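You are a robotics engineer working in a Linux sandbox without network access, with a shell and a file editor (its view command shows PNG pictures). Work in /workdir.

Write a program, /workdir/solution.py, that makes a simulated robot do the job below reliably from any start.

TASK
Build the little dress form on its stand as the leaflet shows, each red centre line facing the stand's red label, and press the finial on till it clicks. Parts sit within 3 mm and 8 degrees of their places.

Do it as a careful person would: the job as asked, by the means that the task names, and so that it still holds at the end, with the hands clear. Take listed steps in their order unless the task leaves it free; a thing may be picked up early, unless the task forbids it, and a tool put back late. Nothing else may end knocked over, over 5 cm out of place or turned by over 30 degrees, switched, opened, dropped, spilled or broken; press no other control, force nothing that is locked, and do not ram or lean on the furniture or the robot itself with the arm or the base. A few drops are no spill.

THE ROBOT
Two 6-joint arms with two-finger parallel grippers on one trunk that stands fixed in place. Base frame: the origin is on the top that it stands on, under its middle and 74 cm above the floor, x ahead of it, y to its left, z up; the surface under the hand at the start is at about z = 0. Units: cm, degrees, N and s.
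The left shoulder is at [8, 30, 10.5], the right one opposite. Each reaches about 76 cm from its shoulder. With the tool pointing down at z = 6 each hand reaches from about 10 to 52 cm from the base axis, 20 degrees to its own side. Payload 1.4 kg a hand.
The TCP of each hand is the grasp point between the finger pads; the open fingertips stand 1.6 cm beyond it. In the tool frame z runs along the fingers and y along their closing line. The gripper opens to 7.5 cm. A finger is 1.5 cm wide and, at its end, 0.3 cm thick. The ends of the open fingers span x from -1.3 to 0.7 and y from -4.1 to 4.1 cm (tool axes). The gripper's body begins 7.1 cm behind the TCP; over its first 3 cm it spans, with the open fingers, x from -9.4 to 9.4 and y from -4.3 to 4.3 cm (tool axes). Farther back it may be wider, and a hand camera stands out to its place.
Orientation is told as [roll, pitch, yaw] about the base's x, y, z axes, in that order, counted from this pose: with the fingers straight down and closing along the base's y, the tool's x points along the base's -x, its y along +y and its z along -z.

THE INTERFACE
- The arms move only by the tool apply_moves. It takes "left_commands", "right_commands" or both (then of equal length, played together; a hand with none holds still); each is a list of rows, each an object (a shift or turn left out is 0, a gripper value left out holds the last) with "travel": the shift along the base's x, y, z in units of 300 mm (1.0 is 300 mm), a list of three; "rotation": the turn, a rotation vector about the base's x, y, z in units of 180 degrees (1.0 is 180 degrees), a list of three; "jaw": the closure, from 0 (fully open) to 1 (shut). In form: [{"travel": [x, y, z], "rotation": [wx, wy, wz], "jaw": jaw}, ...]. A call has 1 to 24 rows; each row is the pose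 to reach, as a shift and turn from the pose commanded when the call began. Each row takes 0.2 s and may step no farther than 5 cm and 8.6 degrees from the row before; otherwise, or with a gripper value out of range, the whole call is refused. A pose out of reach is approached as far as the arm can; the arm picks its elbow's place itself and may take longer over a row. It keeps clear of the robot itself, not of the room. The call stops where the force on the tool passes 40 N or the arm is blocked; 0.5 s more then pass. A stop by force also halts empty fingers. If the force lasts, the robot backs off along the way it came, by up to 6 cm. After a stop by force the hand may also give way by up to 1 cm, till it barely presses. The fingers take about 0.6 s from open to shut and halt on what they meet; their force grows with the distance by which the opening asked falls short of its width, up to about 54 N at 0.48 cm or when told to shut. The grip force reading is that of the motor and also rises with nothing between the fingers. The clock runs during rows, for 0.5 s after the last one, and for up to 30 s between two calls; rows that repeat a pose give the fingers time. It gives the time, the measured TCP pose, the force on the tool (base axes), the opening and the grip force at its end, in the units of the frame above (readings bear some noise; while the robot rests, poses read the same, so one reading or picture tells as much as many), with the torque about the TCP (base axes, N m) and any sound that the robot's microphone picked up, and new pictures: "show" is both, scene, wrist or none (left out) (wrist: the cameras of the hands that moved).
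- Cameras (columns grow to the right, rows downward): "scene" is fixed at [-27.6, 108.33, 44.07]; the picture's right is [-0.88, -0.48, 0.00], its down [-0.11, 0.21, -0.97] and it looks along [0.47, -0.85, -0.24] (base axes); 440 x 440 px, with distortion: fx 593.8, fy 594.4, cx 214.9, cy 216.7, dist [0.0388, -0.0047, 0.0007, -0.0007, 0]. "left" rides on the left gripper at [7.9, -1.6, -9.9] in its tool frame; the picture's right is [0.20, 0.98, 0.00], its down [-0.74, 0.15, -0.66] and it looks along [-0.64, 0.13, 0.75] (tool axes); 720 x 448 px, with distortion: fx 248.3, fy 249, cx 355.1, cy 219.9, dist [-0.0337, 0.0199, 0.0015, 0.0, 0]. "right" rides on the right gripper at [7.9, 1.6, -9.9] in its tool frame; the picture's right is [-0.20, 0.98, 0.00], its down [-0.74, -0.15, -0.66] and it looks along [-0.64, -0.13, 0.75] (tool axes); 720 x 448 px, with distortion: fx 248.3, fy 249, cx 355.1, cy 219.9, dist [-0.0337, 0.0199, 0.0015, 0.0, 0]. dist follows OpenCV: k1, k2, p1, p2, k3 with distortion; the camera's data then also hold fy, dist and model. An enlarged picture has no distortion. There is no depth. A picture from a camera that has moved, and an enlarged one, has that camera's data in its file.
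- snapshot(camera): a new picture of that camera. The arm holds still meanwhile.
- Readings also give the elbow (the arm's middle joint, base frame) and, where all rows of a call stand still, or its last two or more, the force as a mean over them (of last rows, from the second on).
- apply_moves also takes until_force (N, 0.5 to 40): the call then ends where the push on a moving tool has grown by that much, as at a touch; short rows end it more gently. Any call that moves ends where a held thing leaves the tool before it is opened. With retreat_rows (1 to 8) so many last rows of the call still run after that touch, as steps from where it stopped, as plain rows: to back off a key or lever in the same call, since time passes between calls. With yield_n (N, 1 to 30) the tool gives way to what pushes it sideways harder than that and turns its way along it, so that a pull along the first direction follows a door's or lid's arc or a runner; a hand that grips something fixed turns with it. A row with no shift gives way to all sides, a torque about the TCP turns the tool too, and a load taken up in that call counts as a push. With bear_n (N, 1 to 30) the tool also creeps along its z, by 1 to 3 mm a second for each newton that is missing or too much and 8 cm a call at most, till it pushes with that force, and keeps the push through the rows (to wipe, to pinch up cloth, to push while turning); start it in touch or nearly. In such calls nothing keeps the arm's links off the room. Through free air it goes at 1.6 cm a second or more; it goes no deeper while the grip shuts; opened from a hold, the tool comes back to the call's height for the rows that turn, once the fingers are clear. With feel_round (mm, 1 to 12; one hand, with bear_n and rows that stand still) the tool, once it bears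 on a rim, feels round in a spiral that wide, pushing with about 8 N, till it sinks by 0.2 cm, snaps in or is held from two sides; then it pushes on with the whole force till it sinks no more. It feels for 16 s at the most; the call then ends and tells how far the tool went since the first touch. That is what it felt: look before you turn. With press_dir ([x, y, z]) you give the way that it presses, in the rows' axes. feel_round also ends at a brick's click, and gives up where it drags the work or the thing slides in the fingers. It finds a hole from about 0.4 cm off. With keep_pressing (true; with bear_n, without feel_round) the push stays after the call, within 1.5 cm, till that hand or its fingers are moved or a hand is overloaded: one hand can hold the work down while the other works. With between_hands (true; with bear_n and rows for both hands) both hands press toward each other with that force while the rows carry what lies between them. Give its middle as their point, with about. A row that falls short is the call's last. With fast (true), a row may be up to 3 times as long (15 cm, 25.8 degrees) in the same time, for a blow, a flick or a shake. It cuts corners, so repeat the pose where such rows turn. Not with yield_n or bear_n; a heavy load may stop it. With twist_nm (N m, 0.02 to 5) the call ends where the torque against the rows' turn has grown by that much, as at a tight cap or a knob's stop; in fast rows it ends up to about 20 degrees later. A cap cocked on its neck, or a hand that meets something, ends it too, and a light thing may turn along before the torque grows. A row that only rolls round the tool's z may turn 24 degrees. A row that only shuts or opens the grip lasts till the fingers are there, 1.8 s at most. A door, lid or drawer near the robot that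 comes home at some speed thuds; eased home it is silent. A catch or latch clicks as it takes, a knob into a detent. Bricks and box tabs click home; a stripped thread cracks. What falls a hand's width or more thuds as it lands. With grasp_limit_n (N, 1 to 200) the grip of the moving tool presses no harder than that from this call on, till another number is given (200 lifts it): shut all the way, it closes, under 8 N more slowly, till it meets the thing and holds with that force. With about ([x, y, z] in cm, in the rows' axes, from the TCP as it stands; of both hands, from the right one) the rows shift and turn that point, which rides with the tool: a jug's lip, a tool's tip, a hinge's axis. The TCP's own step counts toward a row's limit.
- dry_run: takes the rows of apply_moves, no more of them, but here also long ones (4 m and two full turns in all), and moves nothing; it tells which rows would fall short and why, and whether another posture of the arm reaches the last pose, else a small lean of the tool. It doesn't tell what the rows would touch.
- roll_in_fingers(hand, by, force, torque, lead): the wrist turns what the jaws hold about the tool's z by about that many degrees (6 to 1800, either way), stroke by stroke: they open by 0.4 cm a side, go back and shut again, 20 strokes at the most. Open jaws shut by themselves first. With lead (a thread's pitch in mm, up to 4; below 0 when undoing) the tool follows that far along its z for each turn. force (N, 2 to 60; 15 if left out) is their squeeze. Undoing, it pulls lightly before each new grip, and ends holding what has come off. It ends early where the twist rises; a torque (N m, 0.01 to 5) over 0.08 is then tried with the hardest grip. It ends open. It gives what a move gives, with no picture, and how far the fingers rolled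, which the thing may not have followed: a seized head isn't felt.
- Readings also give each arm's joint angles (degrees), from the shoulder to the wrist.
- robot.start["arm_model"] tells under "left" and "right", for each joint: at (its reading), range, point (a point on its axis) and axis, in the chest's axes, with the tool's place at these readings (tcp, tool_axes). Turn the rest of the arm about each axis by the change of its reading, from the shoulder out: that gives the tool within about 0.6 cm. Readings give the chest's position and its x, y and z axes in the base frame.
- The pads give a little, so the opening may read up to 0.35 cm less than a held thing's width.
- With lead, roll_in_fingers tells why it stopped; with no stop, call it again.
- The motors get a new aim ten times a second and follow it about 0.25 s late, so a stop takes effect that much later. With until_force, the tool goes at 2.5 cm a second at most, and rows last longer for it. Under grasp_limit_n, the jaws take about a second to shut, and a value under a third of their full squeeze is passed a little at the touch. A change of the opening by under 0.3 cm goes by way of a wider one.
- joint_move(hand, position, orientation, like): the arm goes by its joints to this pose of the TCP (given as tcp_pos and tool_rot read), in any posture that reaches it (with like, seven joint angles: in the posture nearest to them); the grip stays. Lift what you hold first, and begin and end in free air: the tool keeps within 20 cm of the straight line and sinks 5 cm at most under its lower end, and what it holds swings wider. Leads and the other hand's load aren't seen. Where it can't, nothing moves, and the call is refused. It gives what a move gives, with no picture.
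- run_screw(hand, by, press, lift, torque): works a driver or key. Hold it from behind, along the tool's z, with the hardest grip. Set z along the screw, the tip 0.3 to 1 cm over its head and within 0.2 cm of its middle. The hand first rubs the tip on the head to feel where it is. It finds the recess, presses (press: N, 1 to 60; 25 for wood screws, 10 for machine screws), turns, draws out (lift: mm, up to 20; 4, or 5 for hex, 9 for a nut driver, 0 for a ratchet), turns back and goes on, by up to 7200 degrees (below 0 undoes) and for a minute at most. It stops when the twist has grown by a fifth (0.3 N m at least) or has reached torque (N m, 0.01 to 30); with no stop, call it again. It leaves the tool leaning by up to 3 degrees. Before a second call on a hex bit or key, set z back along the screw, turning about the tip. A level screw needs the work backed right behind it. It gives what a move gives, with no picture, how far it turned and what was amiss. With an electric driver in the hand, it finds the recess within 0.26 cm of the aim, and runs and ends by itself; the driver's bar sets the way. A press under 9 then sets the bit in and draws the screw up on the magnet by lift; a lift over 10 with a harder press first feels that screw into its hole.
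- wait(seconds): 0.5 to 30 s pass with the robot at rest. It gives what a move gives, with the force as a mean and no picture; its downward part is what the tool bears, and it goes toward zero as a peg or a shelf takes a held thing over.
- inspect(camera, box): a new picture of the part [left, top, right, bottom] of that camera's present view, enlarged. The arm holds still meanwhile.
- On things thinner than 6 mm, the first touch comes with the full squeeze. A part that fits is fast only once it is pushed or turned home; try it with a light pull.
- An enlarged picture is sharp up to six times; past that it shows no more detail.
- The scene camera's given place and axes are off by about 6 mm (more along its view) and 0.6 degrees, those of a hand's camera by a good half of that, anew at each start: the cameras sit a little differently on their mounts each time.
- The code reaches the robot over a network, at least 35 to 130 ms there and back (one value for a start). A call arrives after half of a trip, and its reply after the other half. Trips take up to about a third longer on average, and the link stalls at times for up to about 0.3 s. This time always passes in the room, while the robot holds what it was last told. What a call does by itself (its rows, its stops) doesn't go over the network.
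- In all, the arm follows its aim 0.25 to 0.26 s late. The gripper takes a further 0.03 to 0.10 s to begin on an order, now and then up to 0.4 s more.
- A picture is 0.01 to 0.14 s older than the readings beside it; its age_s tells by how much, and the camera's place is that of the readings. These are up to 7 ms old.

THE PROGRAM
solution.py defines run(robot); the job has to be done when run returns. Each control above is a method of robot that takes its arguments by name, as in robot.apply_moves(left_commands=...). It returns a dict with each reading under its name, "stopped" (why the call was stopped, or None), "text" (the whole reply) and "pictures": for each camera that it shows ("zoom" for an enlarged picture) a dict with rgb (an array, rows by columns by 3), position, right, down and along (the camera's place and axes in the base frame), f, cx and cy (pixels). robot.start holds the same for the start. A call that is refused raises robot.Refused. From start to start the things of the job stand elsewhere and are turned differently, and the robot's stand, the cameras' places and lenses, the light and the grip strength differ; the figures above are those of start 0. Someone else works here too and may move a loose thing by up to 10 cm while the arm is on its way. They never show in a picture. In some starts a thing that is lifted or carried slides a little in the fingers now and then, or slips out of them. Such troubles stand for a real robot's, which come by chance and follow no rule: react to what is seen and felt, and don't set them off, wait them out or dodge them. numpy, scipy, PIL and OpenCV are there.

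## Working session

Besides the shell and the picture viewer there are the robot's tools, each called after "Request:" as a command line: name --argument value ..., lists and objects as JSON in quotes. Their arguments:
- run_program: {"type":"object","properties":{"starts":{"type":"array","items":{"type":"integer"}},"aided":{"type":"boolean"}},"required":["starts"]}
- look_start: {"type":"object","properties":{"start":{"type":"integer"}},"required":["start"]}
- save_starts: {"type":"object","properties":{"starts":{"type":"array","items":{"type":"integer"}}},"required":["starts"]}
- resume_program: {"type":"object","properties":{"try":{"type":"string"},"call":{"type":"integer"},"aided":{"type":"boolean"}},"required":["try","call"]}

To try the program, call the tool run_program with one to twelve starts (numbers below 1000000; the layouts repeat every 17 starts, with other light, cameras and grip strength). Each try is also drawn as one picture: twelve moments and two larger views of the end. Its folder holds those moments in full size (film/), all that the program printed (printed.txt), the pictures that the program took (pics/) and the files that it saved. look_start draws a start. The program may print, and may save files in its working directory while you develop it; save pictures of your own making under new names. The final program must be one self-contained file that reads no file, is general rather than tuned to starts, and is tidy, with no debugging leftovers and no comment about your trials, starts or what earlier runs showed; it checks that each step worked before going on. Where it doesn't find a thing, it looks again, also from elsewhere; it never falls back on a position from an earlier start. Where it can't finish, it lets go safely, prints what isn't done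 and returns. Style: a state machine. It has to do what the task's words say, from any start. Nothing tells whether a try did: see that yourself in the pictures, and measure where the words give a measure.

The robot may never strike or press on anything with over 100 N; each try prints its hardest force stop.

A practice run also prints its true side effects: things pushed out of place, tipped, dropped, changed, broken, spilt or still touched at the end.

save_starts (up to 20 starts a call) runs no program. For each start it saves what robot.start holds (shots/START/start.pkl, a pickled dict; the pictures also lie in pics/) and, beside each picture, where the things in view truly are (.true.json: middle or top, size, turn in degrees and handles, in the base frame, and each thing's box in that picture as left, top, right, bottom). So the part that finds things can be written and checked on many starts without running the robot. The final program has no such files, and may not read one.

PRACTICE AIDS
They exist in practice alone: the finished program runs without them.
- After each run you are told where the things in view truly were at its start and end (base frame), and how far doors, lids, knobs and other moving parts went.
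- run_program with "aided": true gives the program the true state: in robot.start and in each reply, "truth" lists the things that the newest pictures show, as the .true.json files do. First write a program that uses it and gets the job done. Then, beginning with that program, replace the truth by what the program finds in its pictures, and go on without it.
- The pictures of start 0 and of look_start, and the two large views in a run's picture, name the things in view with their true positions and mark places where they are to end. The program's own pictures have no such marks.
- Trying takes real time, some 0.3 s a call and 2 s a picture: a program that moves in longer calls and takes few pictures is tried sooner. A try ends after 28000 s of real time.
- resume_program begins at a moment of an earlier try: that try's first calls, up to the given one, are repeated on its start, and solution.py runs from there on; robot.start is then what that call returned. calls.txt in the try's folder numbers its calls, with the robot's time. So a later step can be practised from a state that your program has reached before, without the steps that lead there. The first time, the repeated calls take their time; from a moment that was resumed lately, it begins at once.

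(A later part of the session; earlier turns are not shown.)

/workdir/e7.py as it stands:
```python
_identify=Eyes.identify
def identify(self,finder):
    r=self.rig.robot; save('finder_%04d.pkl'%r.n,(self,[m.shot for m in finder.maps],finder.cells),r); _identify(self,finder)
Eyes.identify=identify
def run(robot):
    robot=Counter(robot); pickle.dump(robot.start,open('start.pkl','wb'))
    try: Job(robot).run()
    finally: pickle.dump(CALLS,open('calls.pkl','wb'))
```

View /workdir/v/a.jpg

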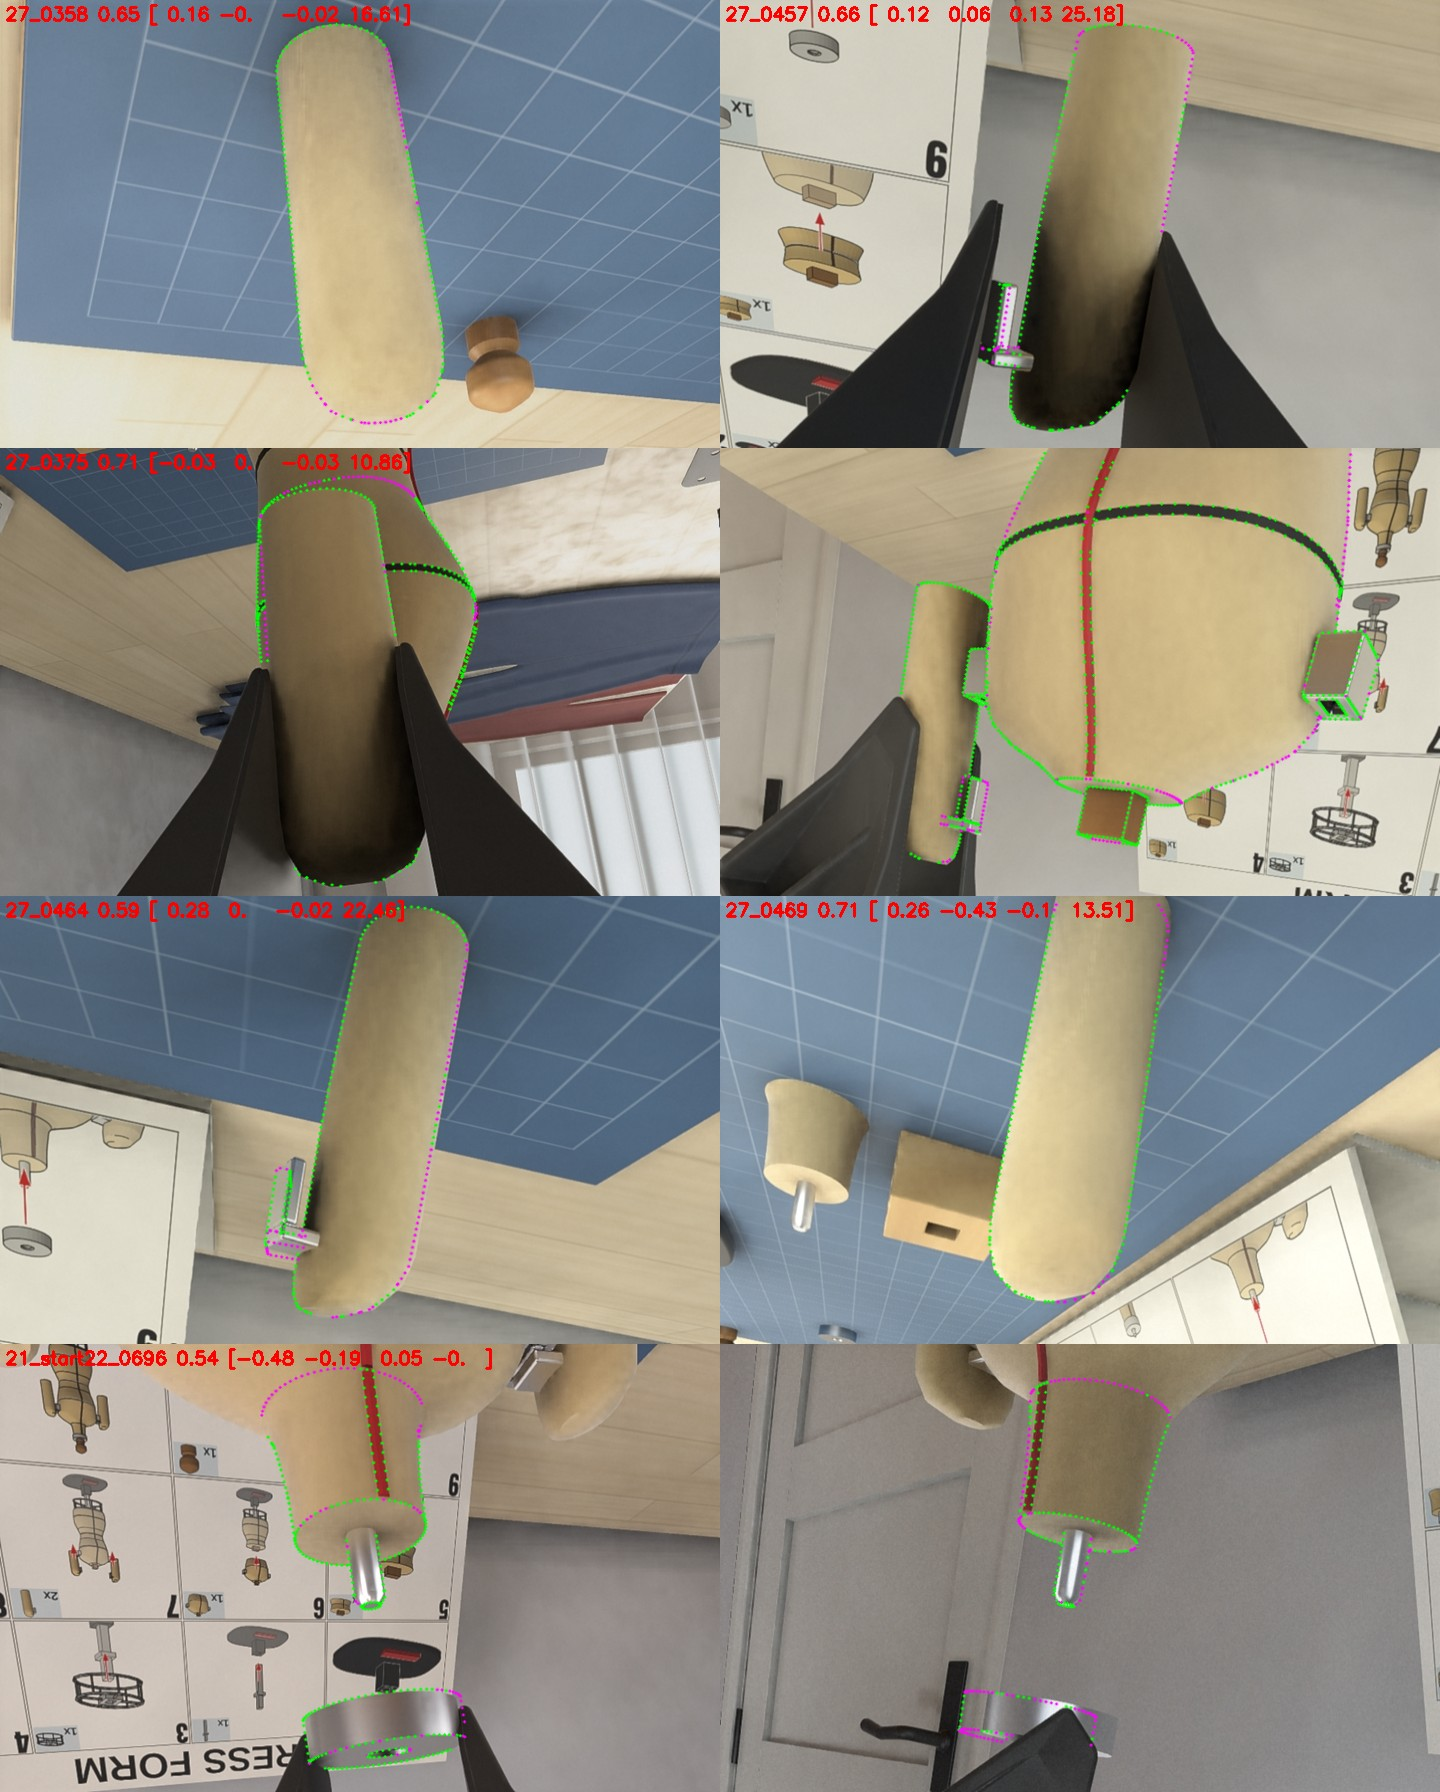

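```bash
cd /workdir; ls; wc -l src/*.py xlib.py e7.py; cat mk.sh
```

```text
bench
bench.py
brief.sh
dev.py
dryrows.pkl
e1.py
e2.py
e3.py
e4.py
e5.py
e6.py
e7.py
e8.py
ed.py
fake.py
fitshape.py
g006.pkl
grid.py
init.json
kin.py
lay.py
lib0.py
lib1.py
lying.pkl
mk.sh
mkbench.py
mont.py
o1.txt
o2.txt
off1.txt
off2.txt
pics
replay.py
res.sh
runs
shapes.json
shapes_dev.py
shots
solution.py
src
src_bak1
src_bak2
src_bak3
src_bak4
start0
t1.py
t10.py
t11.py
t12.py
t13.py
t14.py
t15.py
t16.py
t17.py
t18.py
t19.py
t2.py
t20.py
t21.py
t22.py
t23.py
t24.py
t25.py
t26.py
t27.py
t28.py
t29.py
t3.py
t30.py
t31.py
t32.py
t33.py
t34.py
t35.py
t36.py
t37.py
t38.py
t4.py
t5.py
t6.py
t7.py
t8.py
t9.py
v
viz.py
xlib.py
   235 src/a_geom.py
   204 src/b_view.py
   200 src/c_shape.py
    85 src/d_parts.py
   169 src/e_fit.py
   198 src/f_room.py
   252 src/g_rig.py
   264 src/h_plan.py
    86 src/i_scout.py
   214 src/j_find.py
   168 src/k_eyes.py
   444 src/l_job.py
    88 xlib.py
     8 e7.py
  2615 total
#!/bin/bash
cat src/[a-y]_*.py xlib.py $1 > solution.py
```

```bash
cd /workdir; cat src/a_geom.py src/b_view.py src/c_shape.py src/d_parts.py
```

```text
"""Builds the little dress form on its stand.

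Lengths are in cm and angles in degrees unless a name says otherwise; a pose is a 4 x 4 matrix.
The readings of the arms are some degrees off, so every hand camera is located on the grid of the
project board, the arms are calibrated from that, and parts are measured by fitting their outlines.
"""
import collections
import copy
import enum
import functools
import itertools

import cv2
import numpy as np
from scipy import ndimage
from scipy.sparse.csgraph import dijkstra
from scipy.spatial import ConvexHull
from scipy.spatial.distance import cdist
from scipy.spatial.transform import Rotation

# ---------------------------------------------------------------- poses

EX, EY, EZ = np.eye(3)
HANDS = ('left', 'right')
SIDE = {'left': 1, 'right': -1}
OTHER = {'left': 'right', 'right': 'left'}
FINGERS_DOWN = np.diag([-1.0, 1.0, -1.0])


def spin(w):
    """Rotation matrix of a rotation vector in radians."""
    return cv2.Rodrigues(np.asarray(w, float))[0]


def spin_vector(R):
    return Rotation.from_matrix(R).as_rotvec()


def rx(a):
    return spin(np.radians(a) * EX)


def ry(a):
    return spin(np.radians(a) * EY)


def rz(a):
    return spin(np.radians(a) * EZ)


def pose(p=(0, 0, 0), R=None):
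    T = np.eye(4)
    T[:3, 3] = p
    if R is not None:
        T[:3, :3] = R
    return T


def inverse(T):
    return pose(-T[:3, :3].T @ T[:3, 3], T[:3, :3].T)


def carry(T, points):
    return np.asarray(points, float) @ T[:3, :3].T + T[:3, 3]


def shifted(T, d):
    return pose(T[:3, 3] + d, T[:3, :3])


def lifted(T, height):
    raised = T.copy()
    raised[..., 2, 3] += height
    return raised


def nudged(T, d):
    """The pose turned about its own origin by d[:3] (radians) and shifted by d[3:], in base axes."""
    return pose(T[:3, 3] + d[3:], spin(d[:3]) @ T[:3, :3])


def difference(A, B):
    """The nudge that takes pose B to pose A."""
    return np.r_[spin_vector(A[:3, :3] @ B[:3, :3].T), A[:3, 3] - B[:3, 3]]


def apart(A, B):
    """Distance and angle between two poses."""
    d = difference(A, B)
    return np.linalg.norm(d[3:]), np.degrees(np.linalg.norm(d[:3]))


def unit(v):
    return v / np.maximum(np.linalg.norm(v, axis=-1, keepdims=True), 1e-12)


def wrap(a):
    return (a + 180) % 360 - 180


def yaw_of(T):
    return np.degrees(np.arctan2(T[1, 0] - T[0, 1], T[0, 0] + T[1, 1]))


def lean_of(T):
    return np.degrees(np.arccos(np.clip(T[2, 2], -1, 1)))


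def aim(heading, tilt):
    """Tool axes: closing line level, fingers swung from straight down towards the heading."""
    return rz(heading) @ ry(-tilt) @ FINGERS_DOWN


def turn_between(a, b):
    axis = np.cross(a, b)
    return spin(unit(axis) * np.arctan2(np.linalg.norm(axis), a @ b))


# ---------------------------------------------------------------- the arms' kinematics

JOINT_LOW = np.array([-148.0, -88, 2, -88, 2, -118])
JOINT_HIGH = np.array([173.0, 118, 175, 88, 178, 118])
UPPER_ARM, FOREARM, FOREARM_KINK, WRIST, HAND, HAND_OFFSET = 26.4, 25.22, 13.76, 7.54, 16.48, 4.4
TURRET = np.array([6.0, 30.0, 10.5])


def forward(hand, q):
    """The tool's pose, and the places of shoulder, elbow, wrist, knuckle and wrist motor."""
    side = SIDE[hand]
    R = rz(-side * q[0])
    fore, tip = np.radians([q[1] + q[2] - FOREARM_KINK, q[1]])
    shoulder = TURRET * [1, side, 1] + 2 * R[:, 0]
    elbow = shoulder + UPPER_ARM * R @ [np.sin(tip), 0, np.cos(tip)]
    wrist = elbow + FOREARM * R @ [np.sin(fore), 0, np.cos(fore)]
    R = R @ ry(q[1] + q[2] + q[3] - 180)
    knuckle = wrist - WRIST * R[:, 2]
    joints = np.array([shoulder, elbow, wrist, knuckle, knuckle + 5 * R[:, 0]])
    R = R @ rx(side * (q[4] - 90)) @ rz(side * q[5])
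    return pose(knuckle - R @ [HAND_OFFSET, 0, HAND], R @ FINGERS_DOWN), joints


def joints_for(hand, T, stretch=0.96):
    """Joint angles for one tool pose or a stack of them; NaN where the arm is too short."""
    side = SIDE[hand]
    W = T[..., :3, 3] - HAND_OFFSET * T[..., :3, 0] - HAND * T[..., :3, 2] - TURRET * [1, side, 1]
    turn = np.arctan2(W[..., 1], W[..., 0])
    c, s = np.cos(turn)[..., None], np.sin(turn)[..., None]
    M = T[..., :3, :3] * np.diag(FINGERS_DOWN)
    out, across, up = c * M[..., 0, :] + s * M[..., 1, :], c * M[..., 1, :] - s * M[..., 0, :], M[..., 2, :]
    pitch = np.arctan2(out[..., 2], up[..., 2])
    r = np.hypot(W[..., 0], W[..., 1]) - 2 + WRIST * np.sin(pitch)
    z = W[..., 2] + WRIST * np.cos(pitch)
    cosine = (r * r + z * z - UPPER_ARM ** 2 - FOREARM ** 2) / (2 * UPPER_ARM * FOREARM)
    bend = np.arccos(np.where(np.abs(cosine) < stretch, np.clip(cosine, -1, 1), np.nan))
    lift = np.arctan2(r, z) - np.arctan2(FOREARM * np.sin(bend), UPPER_ARM + FOREARM * np.cos(bend))
    q = np.stack([-side * turn, lift, bend, pitch - lift - bend, -side * np.arcsin(np.clip(across[..., 2], -1, 1)),
                  side * np.arctan2(across[..., 0], across[..., 1])], -1)
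    return np.degrees(q) + [0, 0, FOREARM_KINK, 180 - FOREARM_KINK, 90, 0]


def joint_room(q):
    """Degrees left to the nearest joint stop."""
    return np.nan_to_num(np.minimum(q - JOINT_LOW, JOINT_HIGH - q).min(-1), nan=-99.0)


class ArmModel:
    """Maps motor readings to the true poses of camera and fingers; learns from located pictures."""
    SPREAD = np.r_[[2.5] * 6, [0.4] * 4, [2.0, 2.0, 0.5], [1.0, 1.0, 2.0], [0.35] * 3, [0.8, 0.8, 1.5]]
    REST = np.array([0.0, 10, 80, 65])
    NOISE = np.r_[np.radians([0.1] * 3), [0.045] * 3]

    def __init__(self, hand, mount):
        self.hand = hand
        self.mount = mount
        self.eye = mount
        self.foot = TURRET * [1, SIDE[hand], 0]
        self.errors = np.zeros(len(self.SPREAD))
        self.covariance = np.diag(self.SPREAD ** 2)
        self.sightings = []

    def camera(self, q, errors=None):
        e = self.errors if errors is None else errors
        bent = q + e[:6]
        bent[1:5] += e[6:10] * np.radians(q[1:5] - np.r_[self.REST[1:], 90])
        T = forward(self.hand, bent)[0] @ pose(e[16:19], spin(np.radians(e[19:22]))) @ self.mount
        return pose(self.foot + e[10:13], spin(np.radians(e[13:16]))) @ shifted(T, -self.foot)

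    def tool(self, q):
        return self.camera(q) @ inverse(self.eye)

    def joints(self, T):
        """Motor angles that truly bring the fingers to T."""
        read = T
        for _ in range(3):
            q = joints_for(self.hand, read)
            if np.isnan(q).any():
                return q
            read = read @ inverse(self.tool(q)) @ T
        return joints_for(self.hand, read)

    def slopes(self, q):
        T = self.camera(q)
        return np.array([difference(self.camera(q, self.errors + step), T)
                         for step in np.eye(len(self.errors)) * 1e-3]).T / 1e-3

    def doubt(self, q):
        """Covariance of the predicted camera pose."""
        J = self.slopes(q)
        return J @ self.covariance @ J.T + np.diag(self.NOISE ** 2)

    def learn(self, q, T, covariance):
        weight = np.linalg.inv(covariance + np.diag(self.NOISE ** 2))
        self.sightings.append([q, T, weight, self.slopes(q)])
        early = len(self.sightings) < 8
        for _ in range(2 if early else 1):
            H = np.diag(self.SPREAD ** -2.0)
            g = -H @ self.errors
            for sighting in self.sightings:
                if early:
                    sighting[3] = self.slopes(sighting[0])
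                at, seen, W, J = sighting
                r = difference(seen, self.camera(at))
                W = W if early else W / max(1, r @ W @ r / 15)
                H += J.T @ W @ J
                g += J.T @ W @ r
            self.covariance = np.linalg.inv(H)
            self.errors = self.errors + self.covariance @ g

    def rebase(self, T):
        """Takes what was learnt over into a frame that differs a little by T."""
        self.errors[10:13] = carry(T, self.foot + self.errors[10:13]) - self.foot
        self.errors[15] += yaw_of(T)
        for sighting in self.sightings:
            sighting[1] = T @ sighting[1]


# ---------------------------------------------------------------- pictures and the board's grid

BOARD_TOP = 0.6
BOARD_HALF = np.array([19.0, 34.0])
GRID = 2.0


class Lens:
    """One picture with its projection and its camera's colour cast."""

    def __init__(self, picture, cast=0.0):
        self.rgb, self.cast = picture['rgb'], cast
        self.f = np.array([picture['f'], picture.get('fy', picture['f'])])
        self.centre = np.array([picture['cx'], picture['cy']])
        self.distortion = picture.get('dist')
        self.size = np.array(self.rgb.shape[1::-1])
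        self.blurred = {}

    def pixels(self, C):
        xy = C[..., :2] / np.maximum(C[..., 2:], 1e-3)
        if self.distortion is not None:
            k1, k2, p1, p2, k3 = self.distortion
            x, y = xy[..., 0], xy[..., 1]
            r2 = np.minimum(x * x + y * y, 3.5)
            g = 1 + r2 * (k1 + r2 * (k2 + r2 * k3))
            xy = xy * g[..., None] + np.stack([2 * p1 * x * y + p2 * (r2 + 2 * np.minimum(x * x, 4)),
                                               p1 * (r2 + 2 * np.minimum(y * y, 4)) + 2 * p2 * x * y], -1)
        return xy * self.f + self.centre

    def rays(self, uv):
        C = np.c_[(uv - self.centre) / self.f, np.ones(len(uv))]
        if self.distortion is not None:
            for _ in range(7):
                C[:, :2] += 0.85 * (uv - self.pixels(C)) / self.f
        return C

    def shows(self, uv, border=2):
        return ((uv >= border) & (uv <= self.size - 1 - border)).all(-1)

    def tones(self, sigma):
        """The smoothed logarithm of the true colours."""
        if sigma not in self.blurred:
            if len(self.blurred) > 2:
                self.blurred.clear()
            self.blurred[sigma] = np.log(cv2.GaussianBlur(self.rgb.astype('f4'), (0, 0), sigma) + 12) - self.cast
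        return self.blurred[sigma]


def stated_pose(picture):
    u, _, v = np.linalg.svd(np.c_[picture['right'], picture['down'], picture['along']])
    return pose(picture['position'], u @ v)


def sample(image, uv):
    flat = uv.reshape(-1, 1, 2).astype('f4')
    pieces = [cv2.remap(image, flat[i:i + 30000], None, cv2.INTER_LINEAR, borderMode=cv2.BORDER_REPLICATE)
              for i in range(0, len(flat), 30000)]
    return np.concatenate(pieces or [np.zeros(0)]).reshape(uv.shape[:-1] + image.shape[2:])


def blue_in(lens):
    """Where the picture is as blue as the board, as ones and zeros."""
    tones = lens.tones(1.0)
    return (tones[..., 2] - tones[..., 0] > 0.18).astype('u1')


def crest_points(lens, strength, angle, where):
    """Rays through the crest of a response, and normals of the planes that hold its lines."""
    y, x = np.nonzero(where)
    uv = np.c_[x, y].astype(float)
    n = np.c_[np.cos(angle[y, x]), np.sin(angle[y, x])]
    middle, before, after = strength[y, x], sample(strength, uv - n), sample(strength, uv + n)
    crest = (middle >= before) & (middle > after)
    offset = np.clip(0.5 * (before - after) / np.minimum(before + after - 2 * middle, -1e-9), -0.6, 0.6)
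    uv, n = (uv + n * offset[:, None])[crest], n[crest]
    C = lens.rays(uv)
    return C, unit(np.cross(C, lens.rays(uv + n[:, ::-1] * [-1, 1])))


def board_marks(lens):
    """Points on the grid's lines and on the border of the blue."""
    blue = cv2.erode(blue_in(lens), np.ones((7, 7), 'u1'))
    inside = blue > 0
    if inside.sum() < 500:
        return None
    rgb = lens.rgb.astype('f4')
    grey = cv2.GaussianBlur(np.log(rgb[..., 0] + rgb[..., 1] + 10), (0, 0), 1.0)
    xx, yy, xy = (cv2.Sobel(grey, cv2.CV_32F, *order) / 4 for order in ((2, 0), (0, 2), (1, 1)))
    spread = np.hypot((xx - yy) / 2, xy)
    ridge = spread - (xx + yy) / 2
    weight = np.maximum(ridge, 0) * inside
    a, b, m = (cv2.GaussianBlur(part * weight, (0, 0), 2.5) for part in ((yy - xx) / 2, -xy, spread))
    least = max(0.004, 3 * np.median(np.abs(xx + yy)[inside]))
    lines = crest_points(lens, ridge, np.arctan2(b, a) / 2, inside & (ridge > least) & (np.hypot(a, b) > 0.6 * m))
    red = cv2.GaussianBlur(rgb[..., 0], (0, 0), 0.9)
    gx, gy = cv2.Sobel(red, cv2.CV_32F, 1, 0) / 8, cv2.Sobel(red, cv2.CV_32F, 0, 1) / 8
    angle = np.arctan2(cv2.GaussianBlur(2 * gx * gy, (0, 0), 2), cv2.GaussianBlur(gx * gx - gy * gy, (0, 0), 2)) / 2
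    steep = np.hypot(gx, gy)
    border = (cv2.dilate(blue, np.ones((11, 11), 'u1')) > 0) & ~inside & (steep > 5)
    return lines, crest_points(lens, steep, angle, border)


def ground_points(C, T, z=BOARD_TOP):
    D = C @ T[:3, :3].T
    return T[:3, 3] + D * ((z - T[2, 3]) / np.minimum(D[:, 2], -1e-3))[:, None]


class GridFit:
    """Locates a camera on the board's grid; poses here are in the board's own frame."""
    CORNER = GRID - BOARD_HALF

    def __init__(self, lens, marks, guess, slack):
        (C, N), self.border = marks
        keep = (np.abs(ground_points(C, guess)[:, :2]) < BOARD_HALF + slack).all(1)
        along = np.abs(N @ guess[:3, :3].T)[:, :2]
        keep &= along.min(1) < 0.25
        self.C, self.axis = C[keep], along[keep].argmax(1)
        self.rows = np.arange(len(self.C))
        self.f = lens.f[0]
        self.guess = guess

    def misses(self, T):
        """Pixels from each mark to the nearest grid line, and their slopes."""
        corner = self.CORNER[self.axis]
        line = corner + GRID * np.round((ground_points(self.C, T)[self.rows, self.axis] - corner) / GRID)
        to_line = np.zeros((len(line), 3))
        to_line[self.rows, self.axis] = line - T[self.axis, 3]
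        to_line[:, 2] = BOARD_TOP - T[2, 3]
        direction = np.eye(3)[1 - self.axis]
        M, D = np.cross(to_line, direction), self.C @ T[:3, :3].T
        scale = self.f / np.linalg.norm((M @ T[:3, :3])[:, :2], axis=1)
        return (M * D).sum(1) * scale, np.c_[np.cross(D, M), np.cross(D, direction)] * scale[:, None]

    def refine(self, T, widths=(2.5, 2, 1.5, 1, 1, 0.7, 0.5, 0.5, 0.5)):
        for width in widths:
            e, J = self.misses(T)
            w = 1 / (1 + (e / width) ** 2) ** 2
            H = (J.T * w) @ J + np.diag([10, 10, 10, 0.1, 0.1, 0.1])
            T = nudged(T, -np.linalg.solve(H, (J.T * w) @ e))
        return T, np.linalg.inv(H), np.mean(np.abs(e) < 0.6)

    def search(self, turn, rise, count=4):
        """Poses near the guess under which the marks fall into step with the grid."""
        thin = slice(None, None, max(1, len(self.C) // 500))
        C, axis = self.C[thin], self.axis[thin]
        heights = self.guess[2, 3] - BOARD_TOP + np.arange(-rise, rise + 0.01, 0.2)
        angles = np.radians(np.arange(-turn, turn + 0.01, 1.0))
        found = []
        for w in itertools.product(angles, repeat=3):
            if np.linalg.norm(w) > np.radians(turn) + 1e-6:
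                continue
            R = spin(w) @ self.guess[:3, :3]
            D = C @ R.T
            slope = (D[np.arange(len(D)), axis] / np.maximum(-D[:, 2], 0.01)).astype('f4')
            phase = (2 * np.pi / GRID * heights).astype('f4')[:, None] * slope
< truncated lines 392-448 >
... STEP)))
    return np.array(a, float) + np.outer((np.arange(n) + 0.5) / n, np.subtract(b, a))


class Creases:
    """Sharp edges: points, tangents and the normals of the two faces that meet there."""

    def __init__(self, points, tangents, first, second, paint):
        self.points, self.paint = points, paint
        self.tangents, self.first, self.second = (np.broadcast_to(v, points.shape) for v in (tangents, first, second))

    def outline(self, eye):
        ray = unit(self.points - eye)
        a, b = -(self.first * ray).sum(1), -(self.second * ray).sum(1)
        seen = np.maximum(a, b) > 0.06
        N = unit(np.cross(self.tangents[seen], ray[seen]))
        N *= np.where((N * (self.first + self.second)[seen]).sum(1) < 0, -1, 1)[:, None]
        return self.points[seen], N, np.minimum(a, b)[seen] < 0.06


def joined(creases):
    return Creases(*(np.concatenate([getattr(c, name) for c in creases])
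                     for name in ('points', 'tangents', 'first', 'second')), creases[0].paint)


class Block:
    """A convex solid."""

    def __init__(self, corners, paint, drawn=None):
        corners = np.array(corners, float)
        hull = ConvexHull(corners)
        self.planes = np.unique(hull.equations.round(5), axis=0)
        self.paint = paint
        creases, skin = [], [corners]
        for i, j in ((i, j) for i, near in enumerate(hull.neighbors) for j in near if i < j):
            a, b = corners[np.intersect1d(hull.simplices[i], hull.simplices[j])]
            points = along_line(a, b)
            skin.append(points[1::3])
            if hull.equations[i, :3] @ hull.equations[j, :3] < 0.9:
                points = points[drawn(points)] if drawn else points
                creases.append(Creases(points, unit(b - a), hull.equations[i, :3], hull.equations[j, :3], paint))
        self.edges = [joined(creases)]
        self.skin = np.concatenate(skin)

    def hides(self, P, eye):
        height = P @ self.planes[:, :3].T + self.planes[:, 3] + 0.02
        rate = (eye - P) @ self.planes[:, :3].T
        t = -height / np.where(np.abs(rate) < 1e-9, 1e-9, rate)
        return np.where(rate < 0, t, 0).max(1).clip(0) < np.where(rate >= 0, t, 1).min(1).clip(None, 1)

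    def gap(self, P):
        return (P @ self.planes[:, :3].T + self.planes[:, 3]).max(1)


def box(half_x, half_y, low, high, paint, x=0.0, y=0.0):
    return Block(list(itertools.product((x - half_x, x + half_x), (y - half_y, y + half_y), (low, high))), paint)


def opening(half_x, half_y, z, facing, paint, x=0.0):
    """The rim of a rectangular hole in a level face."""
    corners = np.array([[x - half_x, -half_y, z], [x + half_x, -half_y, z], [x + half_x, half_y, z], [x - half_x, half_y, z]])
    return joined([Creases(along_line(a, b), unit(b - a), facing * EZ, facing * EZ, paint)
                   for a, b in zip(corners, np.roll(corners, -1, 0))])


def oval(a, front, back, angles, power=2.0):
    c, s = np.cos(angles), np.sin(angles)
    return np.sign(c) * np.abs(c) ** (2 / power) * a, np.abs(s) ** (2 / power) * np.where(s < 0, -front, back)


def ring(row, facing, paint, power=2.0, wall=True):
    """The edge of a level oval face or hole, given like a row of a loft."""
    z, a, front, back, x = row
    fine = np.c_[(*oval(a, front, back, np.linspace(0, 2 * np.pi, 721), power), np.zeros(721))] + [x, 0, z]
    length = np.r_[0, np.cumsum(np.linalg.norm(np.diff(fine, axis=0), axis=1))]
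    marks = np.linspace(0, length[-1], max(16, int(length[-1] / STEP)), endpoint=False)
    points = np.stack([np.interp(marks, length, column) for column in fine.T], 1)
    tangents = unit(np.roll(points, -1, 0) - np.roll(points, 1, 0))
    return Creases(points, tangents, facing * EZ, np.cross(tangents, EZ) if wall else facing * EZ, paint)


def bore(radius, z, facing, paint):
    return ring((z, radius, radius, radius, 0), facing, paint, wall=False)


class Loft:
    """A solid through level ovals: rows of height, half width, depth to the front and to the back, and shift in x."""

    def __init__(self, rows, paint, power=2.0, rims=(True, True)):
        rows = np.array([list(row) + [0] * (5 - len(row)) for row in rows], float)
        self.rows, self.paint, self.power = rows, paint, power
        length = np.r_[0, np.cumsum(np.linalg.norm(np.diff(rows[:, :2], axis=0), axis=1))]
        count = max(4, int(length[-1] / STEP))
        z = np.interp((np.arange(count) + 0.5) / count * length[-1], length, rows[:, 0])
        self.mesh = self.girth(z[:, None], int(np.clip(rows[:, 1:4].max() * 24, 32, 96)))[:, :-1]
        self.normals = unit(np.cross(np.roll(self.mesh, -1, 1) - np.roll(self.mesh, 1, 1), np.gradient(self.mesh, axis=0)))
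        self.offsets = (self.mesh * self.normals).sum(-1)
        ends = [ring(rows[0], -1, paint, power), ring(rows[-1], 1, paint, power)]
        self.edges = [self] + [end for end, drawn in zip(ends, rims) if drawn]
        self.skin = np.concatenate([self.mesh[2::4, ::4].reshape(-1, 3)] + [end.points[::3] for end in ends])
        self.low, self.high = self.skin.min(0) - 0.05, self.skin.max(0) + 0.05

    def level(self, z):
        return [np.interp(z, self.rows[:, 0], column) for column in self.rows.T[1:]]

    def girth(self, z, count=48):
        a, front, back, x = self.level(z)
        u, v = oval(a, front, back, np.linspace(0, 2 * np.pi, count + 1), self.power)
        return np.stack([u + x, v, z + 0 * u], -1)

    def front_line(self):
        z = np.linspace(0.08, self.rows[-1, 0] - 0.08, 14)
        return np.c_[0 * z, -self.level(z)[1] - 0.03, z]

    def outline(self, eye):
        facing = self.normals @ eye - self.offsets
        points, normals = [], []
        for axis in (0, 1):
            beyond = np.roll(facing, -1, axis)
            crossed = facing * beyond < 0
            if axis == 0:
                crossed[-1] = False
            t = (facing[crossed] / (facing - beyond)[crossed])[:, None]
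            points.append(self.mesh[crossed] * (1 - t) + np.roll(self.mesh, -1, axis)[crossed] * t)
            normals.append(self.normals[crossed] * (1 - t) + np.roll(self.normals, -1, axis)[crossed] * t)
        points = np.concatenate(points)
        return points, unit(np.concatenate(normals)), np.ones(len(points), bool)

    def gap(self, P):
        z = P[..., 2]
        a, front, back, x = self.level(z)
        u, v, b = np.abs(P[..., 0] - x), np.abs(P[..., 1]), np.where(P[..., 1] < 0, front, back)
        level = ((u / a) ** self.power + (v / b) ** self.power) ** (1 / self.power) + 1e-6
        aside = np.maximum(np.hypot(u, v) * (1 - 1 / level), (level - 1) * np.minimum(a, b))
        return np.maximum(aside, np.maximum(self.rows[0, 0] - z, z - self.rows[-1, 0]))

    def hides(self, P, eye):
        D = eye - P
        D = np.where(np.abs(D) < 1e-9, 1e-9, D)
        a, b = (self.low - P) / D, (self.high - P) / D
        enter, leave = np.minimum(a, b).max(1).clip(0), np.maximum(a, b).min(1).clip(None, 1)
        hidden = enter < leave
        t = enter[hidden, None] + (leave - enter)[hidden, None] * np.linspace(0.01, 0.99, 18) ** 1.4
        hidden[hidden] = (self.gap(P[hidden, None] + t[..., None] * D[hidden, None]) < -0.03).any(1)
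        return hidden


class Wires:
    """Round rods along polylines, or with three half sizes for a radius, tapes."""

    def __init__(self, lines, radius, paint):
        pieces = [(a, b) for line in lines for a, b in zip(np.array(line, float), np.array(line, float)[1:])]
        points = [along_line(a, b)[::2] for a, b in pieces]
        self.tangents = np.concatenate([np.tile(unit(b - a), (len(p), 1)) for (a, b), p in zip(pieces, points)])
        self.points, self.radius, self.paint = np.concatenate(points), np.array(radius), paint

    def outline(self, eye):
        N = unit(np.cross(self.tangents, self.points - eye))
        N, points = np.r_[N, -N], np.r_[self.points, self.points]
        return points + self.radius * (np.sign(N) if self.radius.ndim else N), N, np.ones(len(N), bool)


class Shape:
    """Solids that hide and collide, and further lines that only show."""

    def __init__(self, solids, lines=(), bulk=None):
        self.solids = list(solids)
        self.edges = [edge for solid in solids for edge in solid.edges] + list(lines)
        self.bulk = list(bulk or solids)
        self.skin = np.concatenate([solid.skin for solid in self.bulk])
        self.middle = (self.skin.min(0) + self.skin.max(0)) / 2
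        self.radius = np.linalg.norm(self.skin - self.middle, axis=1).max()

    def hides(self, P, eye):
        hidden = np.zeros(len(P), bool)
        ray = unit(P - eye)
        near = np.linalg.norm(np.cross(self.middle - eye, ray), axis=1) < self.radius
        for solid in self.solids if near.any() else ():
            hidden[near] |= solid.hides(P[near], eye)
        return hidden

    def outline(self, eye):
        """Visible edge points, their normals across the line of sight, paint, and whether the shape ends there."""
        parts = [(*edge.outline(eye), edge.paint) for edge in self.edges]
        P, N, rim = (np.concatenate([part[i] for part in parts]) for i in range(3))
        paint = np.concatenate([np.full(len(part[0]), part[3]) for part in parts])
        seen = ~self.hides(P, eye)
        return P[seen], N[seen], paint[seen], rim[seen]

    def gap(self, P):
        return np.min([solid.gap(P) for solid in self.bulk], 0)


# ---------------------------------------------------------------- the kit's parts
# A part's frame has its origin in the middle of its foot, x across its width and its front towards -y.

def turned(rows, paint, rims=(True, True)):
    return Loft([(z, r, r, r) for z, r in rows], paint, rims=rims)


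def section(rows, band, tenon, socket, solids=(), lines=()):
    """A cloth section with its red centre line, its black tape, the tenon on top and the socket below."""
    body = Loft(rows, CLOTH, 2.43)
    marks = [Wires([body.front_line()], (0.095, 0.03, 0), RED), Wires([body.girth(band) * [1.005, 1.008, 1]], (0, 0, 0.085), BLACK),
             opening(*socket, 0, -1, CLOTH)]
    return Shape([body, box(*tenon, rows[-1][0], rows[-1][0] + 1.17, WOOD), *solids], marks + list(lines))


def neck_shape():
    body = Loft([(z, a, b, b) for z, a, b in
                 [(0, 1.65, 1.43), (0.29, 1.5, 1.4), (0.72, 1.42, 1.37), (1.45, 1.33, 1.33), (2.41, 1.31, 1.31)]], CLOTH)
    pin = turned([(2.41, 0.3), (3.71, 0.3), (3.87, 0.18)], METAL, (False, True))
    return Shape([body, pin], [Wires([body.front_line()], (0.095, 0.03, 0), RED), opening(0.725, 0.475, 0, -1, CLOTH)])


def arm_shape():
    body = Loft([(z, a, b, b, x) for z, a, b, x in
                 [(0, 1.06, 1.15, 0.11), (2, 1.11, 1.22, 0.045), (3.5, 1.13, 1.275, 0), (5, 1.13, 1.335, -0.02),
                  (6, 1.13, 1.36, -0.05), (6.5, 1.03, 1.275, -0.17), (6.9, 0.81, 1.06, -0.33), (7.1, 0.54, 0.67, -0.5),
                  (7.2, 0.24, 0.25, -0.5)]], CLOTH, rims=(True, False))
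    return Shape([body, box(0.465, 0.495, 5.84, 6.06, METAL, -1.365), box(0.13, 0.485, 4.63, 5.84, METAL, -1.7)])


def cage_shape():
    around = np.linspace(0, 2 * np.pi, 17)
    low, high = (np.c_[4.1 * np.cos(around), 2.55 * np.sin(around), np.full(17, z)] for z in (0.23, 2.8))
    wires = [Wires([low, high], 0.14, SHINY), Wires([(low[i], high[i]) for i in range(0, 16, 2)], 0.11, METAL),
             Wires([([0, 0, 2.78], high[i]) for i in range(0, 16, 4)], 0.13, SHINY)]
    holes = [opening(0.525, 0.525, 2.95, 1, METAL), opening(0.525, 0.525, 2.26, -1, METAL)]
    return Shape([box(1.105, 1.105, 2.26, 2.95, METAL)], wires + holes,
                 bulk=[Loft([(0.05, 4.25, 2.7, 2.7), (2.95, 4.25, 2.7, 2.7)], METAL)])


SHAPES = {
    'stand': Shape([Loft([(0, 5.8, 4.62, 4.62), (0.73, 5.8, 4.65, 4.65), (1.3, 5.28, 4.08, 4.08)], DARK, 2.95, (True, False)),
                    box(0.985, 0.985, 1.3, 3.95, DARK)],
                   [opening(0.52, 0.52, 3.95, 1, DARK), box(2.26, 0.74, 1.31, 1.32, RED, 0, -3.21).edges[0]]),
    'holder': Shape([box(2, 2, 0, 2.17, WOOD)], [opening(0.6, 0.6, 2.17, 1, WOOD)]),
    'pole': Shape([box(0.473, 0.473, 0, 6.3, METAL), box(0.89, 0.89, 6.3, 6.78, METAL), box(0.473, 0.473, 6.78, 9.6, METAL)]),
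    'cage': cage_shape(),
    'hip': section([(0, 4.31, 2.67, 2.75), (0.56, 4.43, 2.72, 2.88), (1.13, 4.49, 2.73, 2.98), (2.25, 4.49, 2.69, 3.04),
                    (2.81, 4.48, 2.67, 3.06), (3.38, 4.43, 2.62, 3.03), (3.94, 4.3, 2.57, 2.88), (4.5, 4.13, 2.53, 2.71),
                    (5.06, 3.9, 2.47, 2.53), (5.63, 3.66, 2.39, 2.36)], 2.21, (1.18, 0.575), (0.525, 0.525)),
    'waist': section([(0, 3.66, 2.39, 2.36), (0.55, 3.46, 2.33, 2.23), (1.06, 3.26, 2.26, 2.11), (1.61, 3.17, 2.22, 2.06),
                      (2.16, 3.21, 2.26, 2.09), (2.67, 3.3, 2.33, 2.15), (3.22, 3.41, 2.42, 2.21)],
                     1.61, (1.18, 0.575), (1.225, 0.625)),
    'bust': section([(0, 3.41, 2.41, 2.21), (0.73, 3.59, 2.7, 2.3), (1.45, 3.78, 3.0, 2.38), (2.03, 3.88, 3.23, 2.45),
                     (2.61, 3.99, 3.36, 2.49), (3.19, 4.1, 3.31, 2.51), (3.77, 4.2, 3.03, 2.51), (4.35, 4.26, 2.77, 2.5),
                     (4.93, 4.31, 2.43, 2.39), (5.44, 4.34, 2.15, 2.27), (5.95, 4.02, 1.89, 2.05), (6.38, 3.36, 1.68, 1.81),
                     (6.82, 2.32, 1.5, 1.56), (7.25, 1.58, 1.38, 1.39)], 2.72, (0.67, 0.43), (1.225, 0.625),
                    [box(0.42, 0.793, 4.06, 5.205, METAL, x) for x in (-4.68, 4.68)],
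                    [opening(0.192, 0.55, 5.205, 1, METAL, x) for x in (-4.67, 4.67)]),
    'arm': arm_shape(),
    'neck': neck_shape(),
    'plate': Shape([turned([(0, 1.505), (0.8, 1.505)], METAL)], [bore(0.415, 0, -1, METAL), bore(0.415, 0.8, 1, METAL)]),
    'finial': Shape([turned([(0, 0.9), (0.8, 0.905), (1.1, 0.65), (1.52, 1.06), (1.68, 1.16), (2.42, 1.145), (2.62, 0.99),
                             (3.02, 0.25)], WOOD, (True, False))], [bore(0.41, 0, -1, WOOD)]),
}

# Height, back edge, and the inner and outer face of a finger, in the tool's frame.
FINGER = [(1.6, -0.55, 0.0, 0.27), (-0.7, -2.6, 0.06, 0.69), (-3.3, -5.0, 0.25, 1.69), (-5.2, -9.8, 0.3, 2.6), (-6.4, -9.8, 0.3, 2.6)]
FINGER_FRONT = 0.6


def finger_blocks(gap, levels, swell=0.0):
    def drawn(P):
        return (np.abs(P[:, 2:] - [level[0] for level in FINGER[1:]]) > 0.01).all(1)
    return [Block([(x, side * (gap / 2 + y), z + swell) for z, back, inner, outer in pair
                   for x in (back - swell, FINGER_FRONT + swell) for y in (inner - swell, outer + swell)], BLACK, drawn)
            for side in (-1, 1) for pair in zip(levels, levels[1:])]


@functools.lru_cache(maxsize=200)
def gripper_shape(hand, gap, swell=0.0, camera=True):
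    body = [box(5.7, 5.4, -8.8, -6.2, BLACK, -4.2), box(4.2, 3.2, -12.5, -8.8, BLACK, -5.4), box(3.2, 3.2, -18, -12.5, BLACK, -4.4)]
    stalk = [box(5.7, 1.5, -13, -8.5, BLACK, 4.4, -1.6 * SIDE[hand])] if camera else []
    return Shape(finger_blocks(gap, FINGER, swell) + body + stalk)
```

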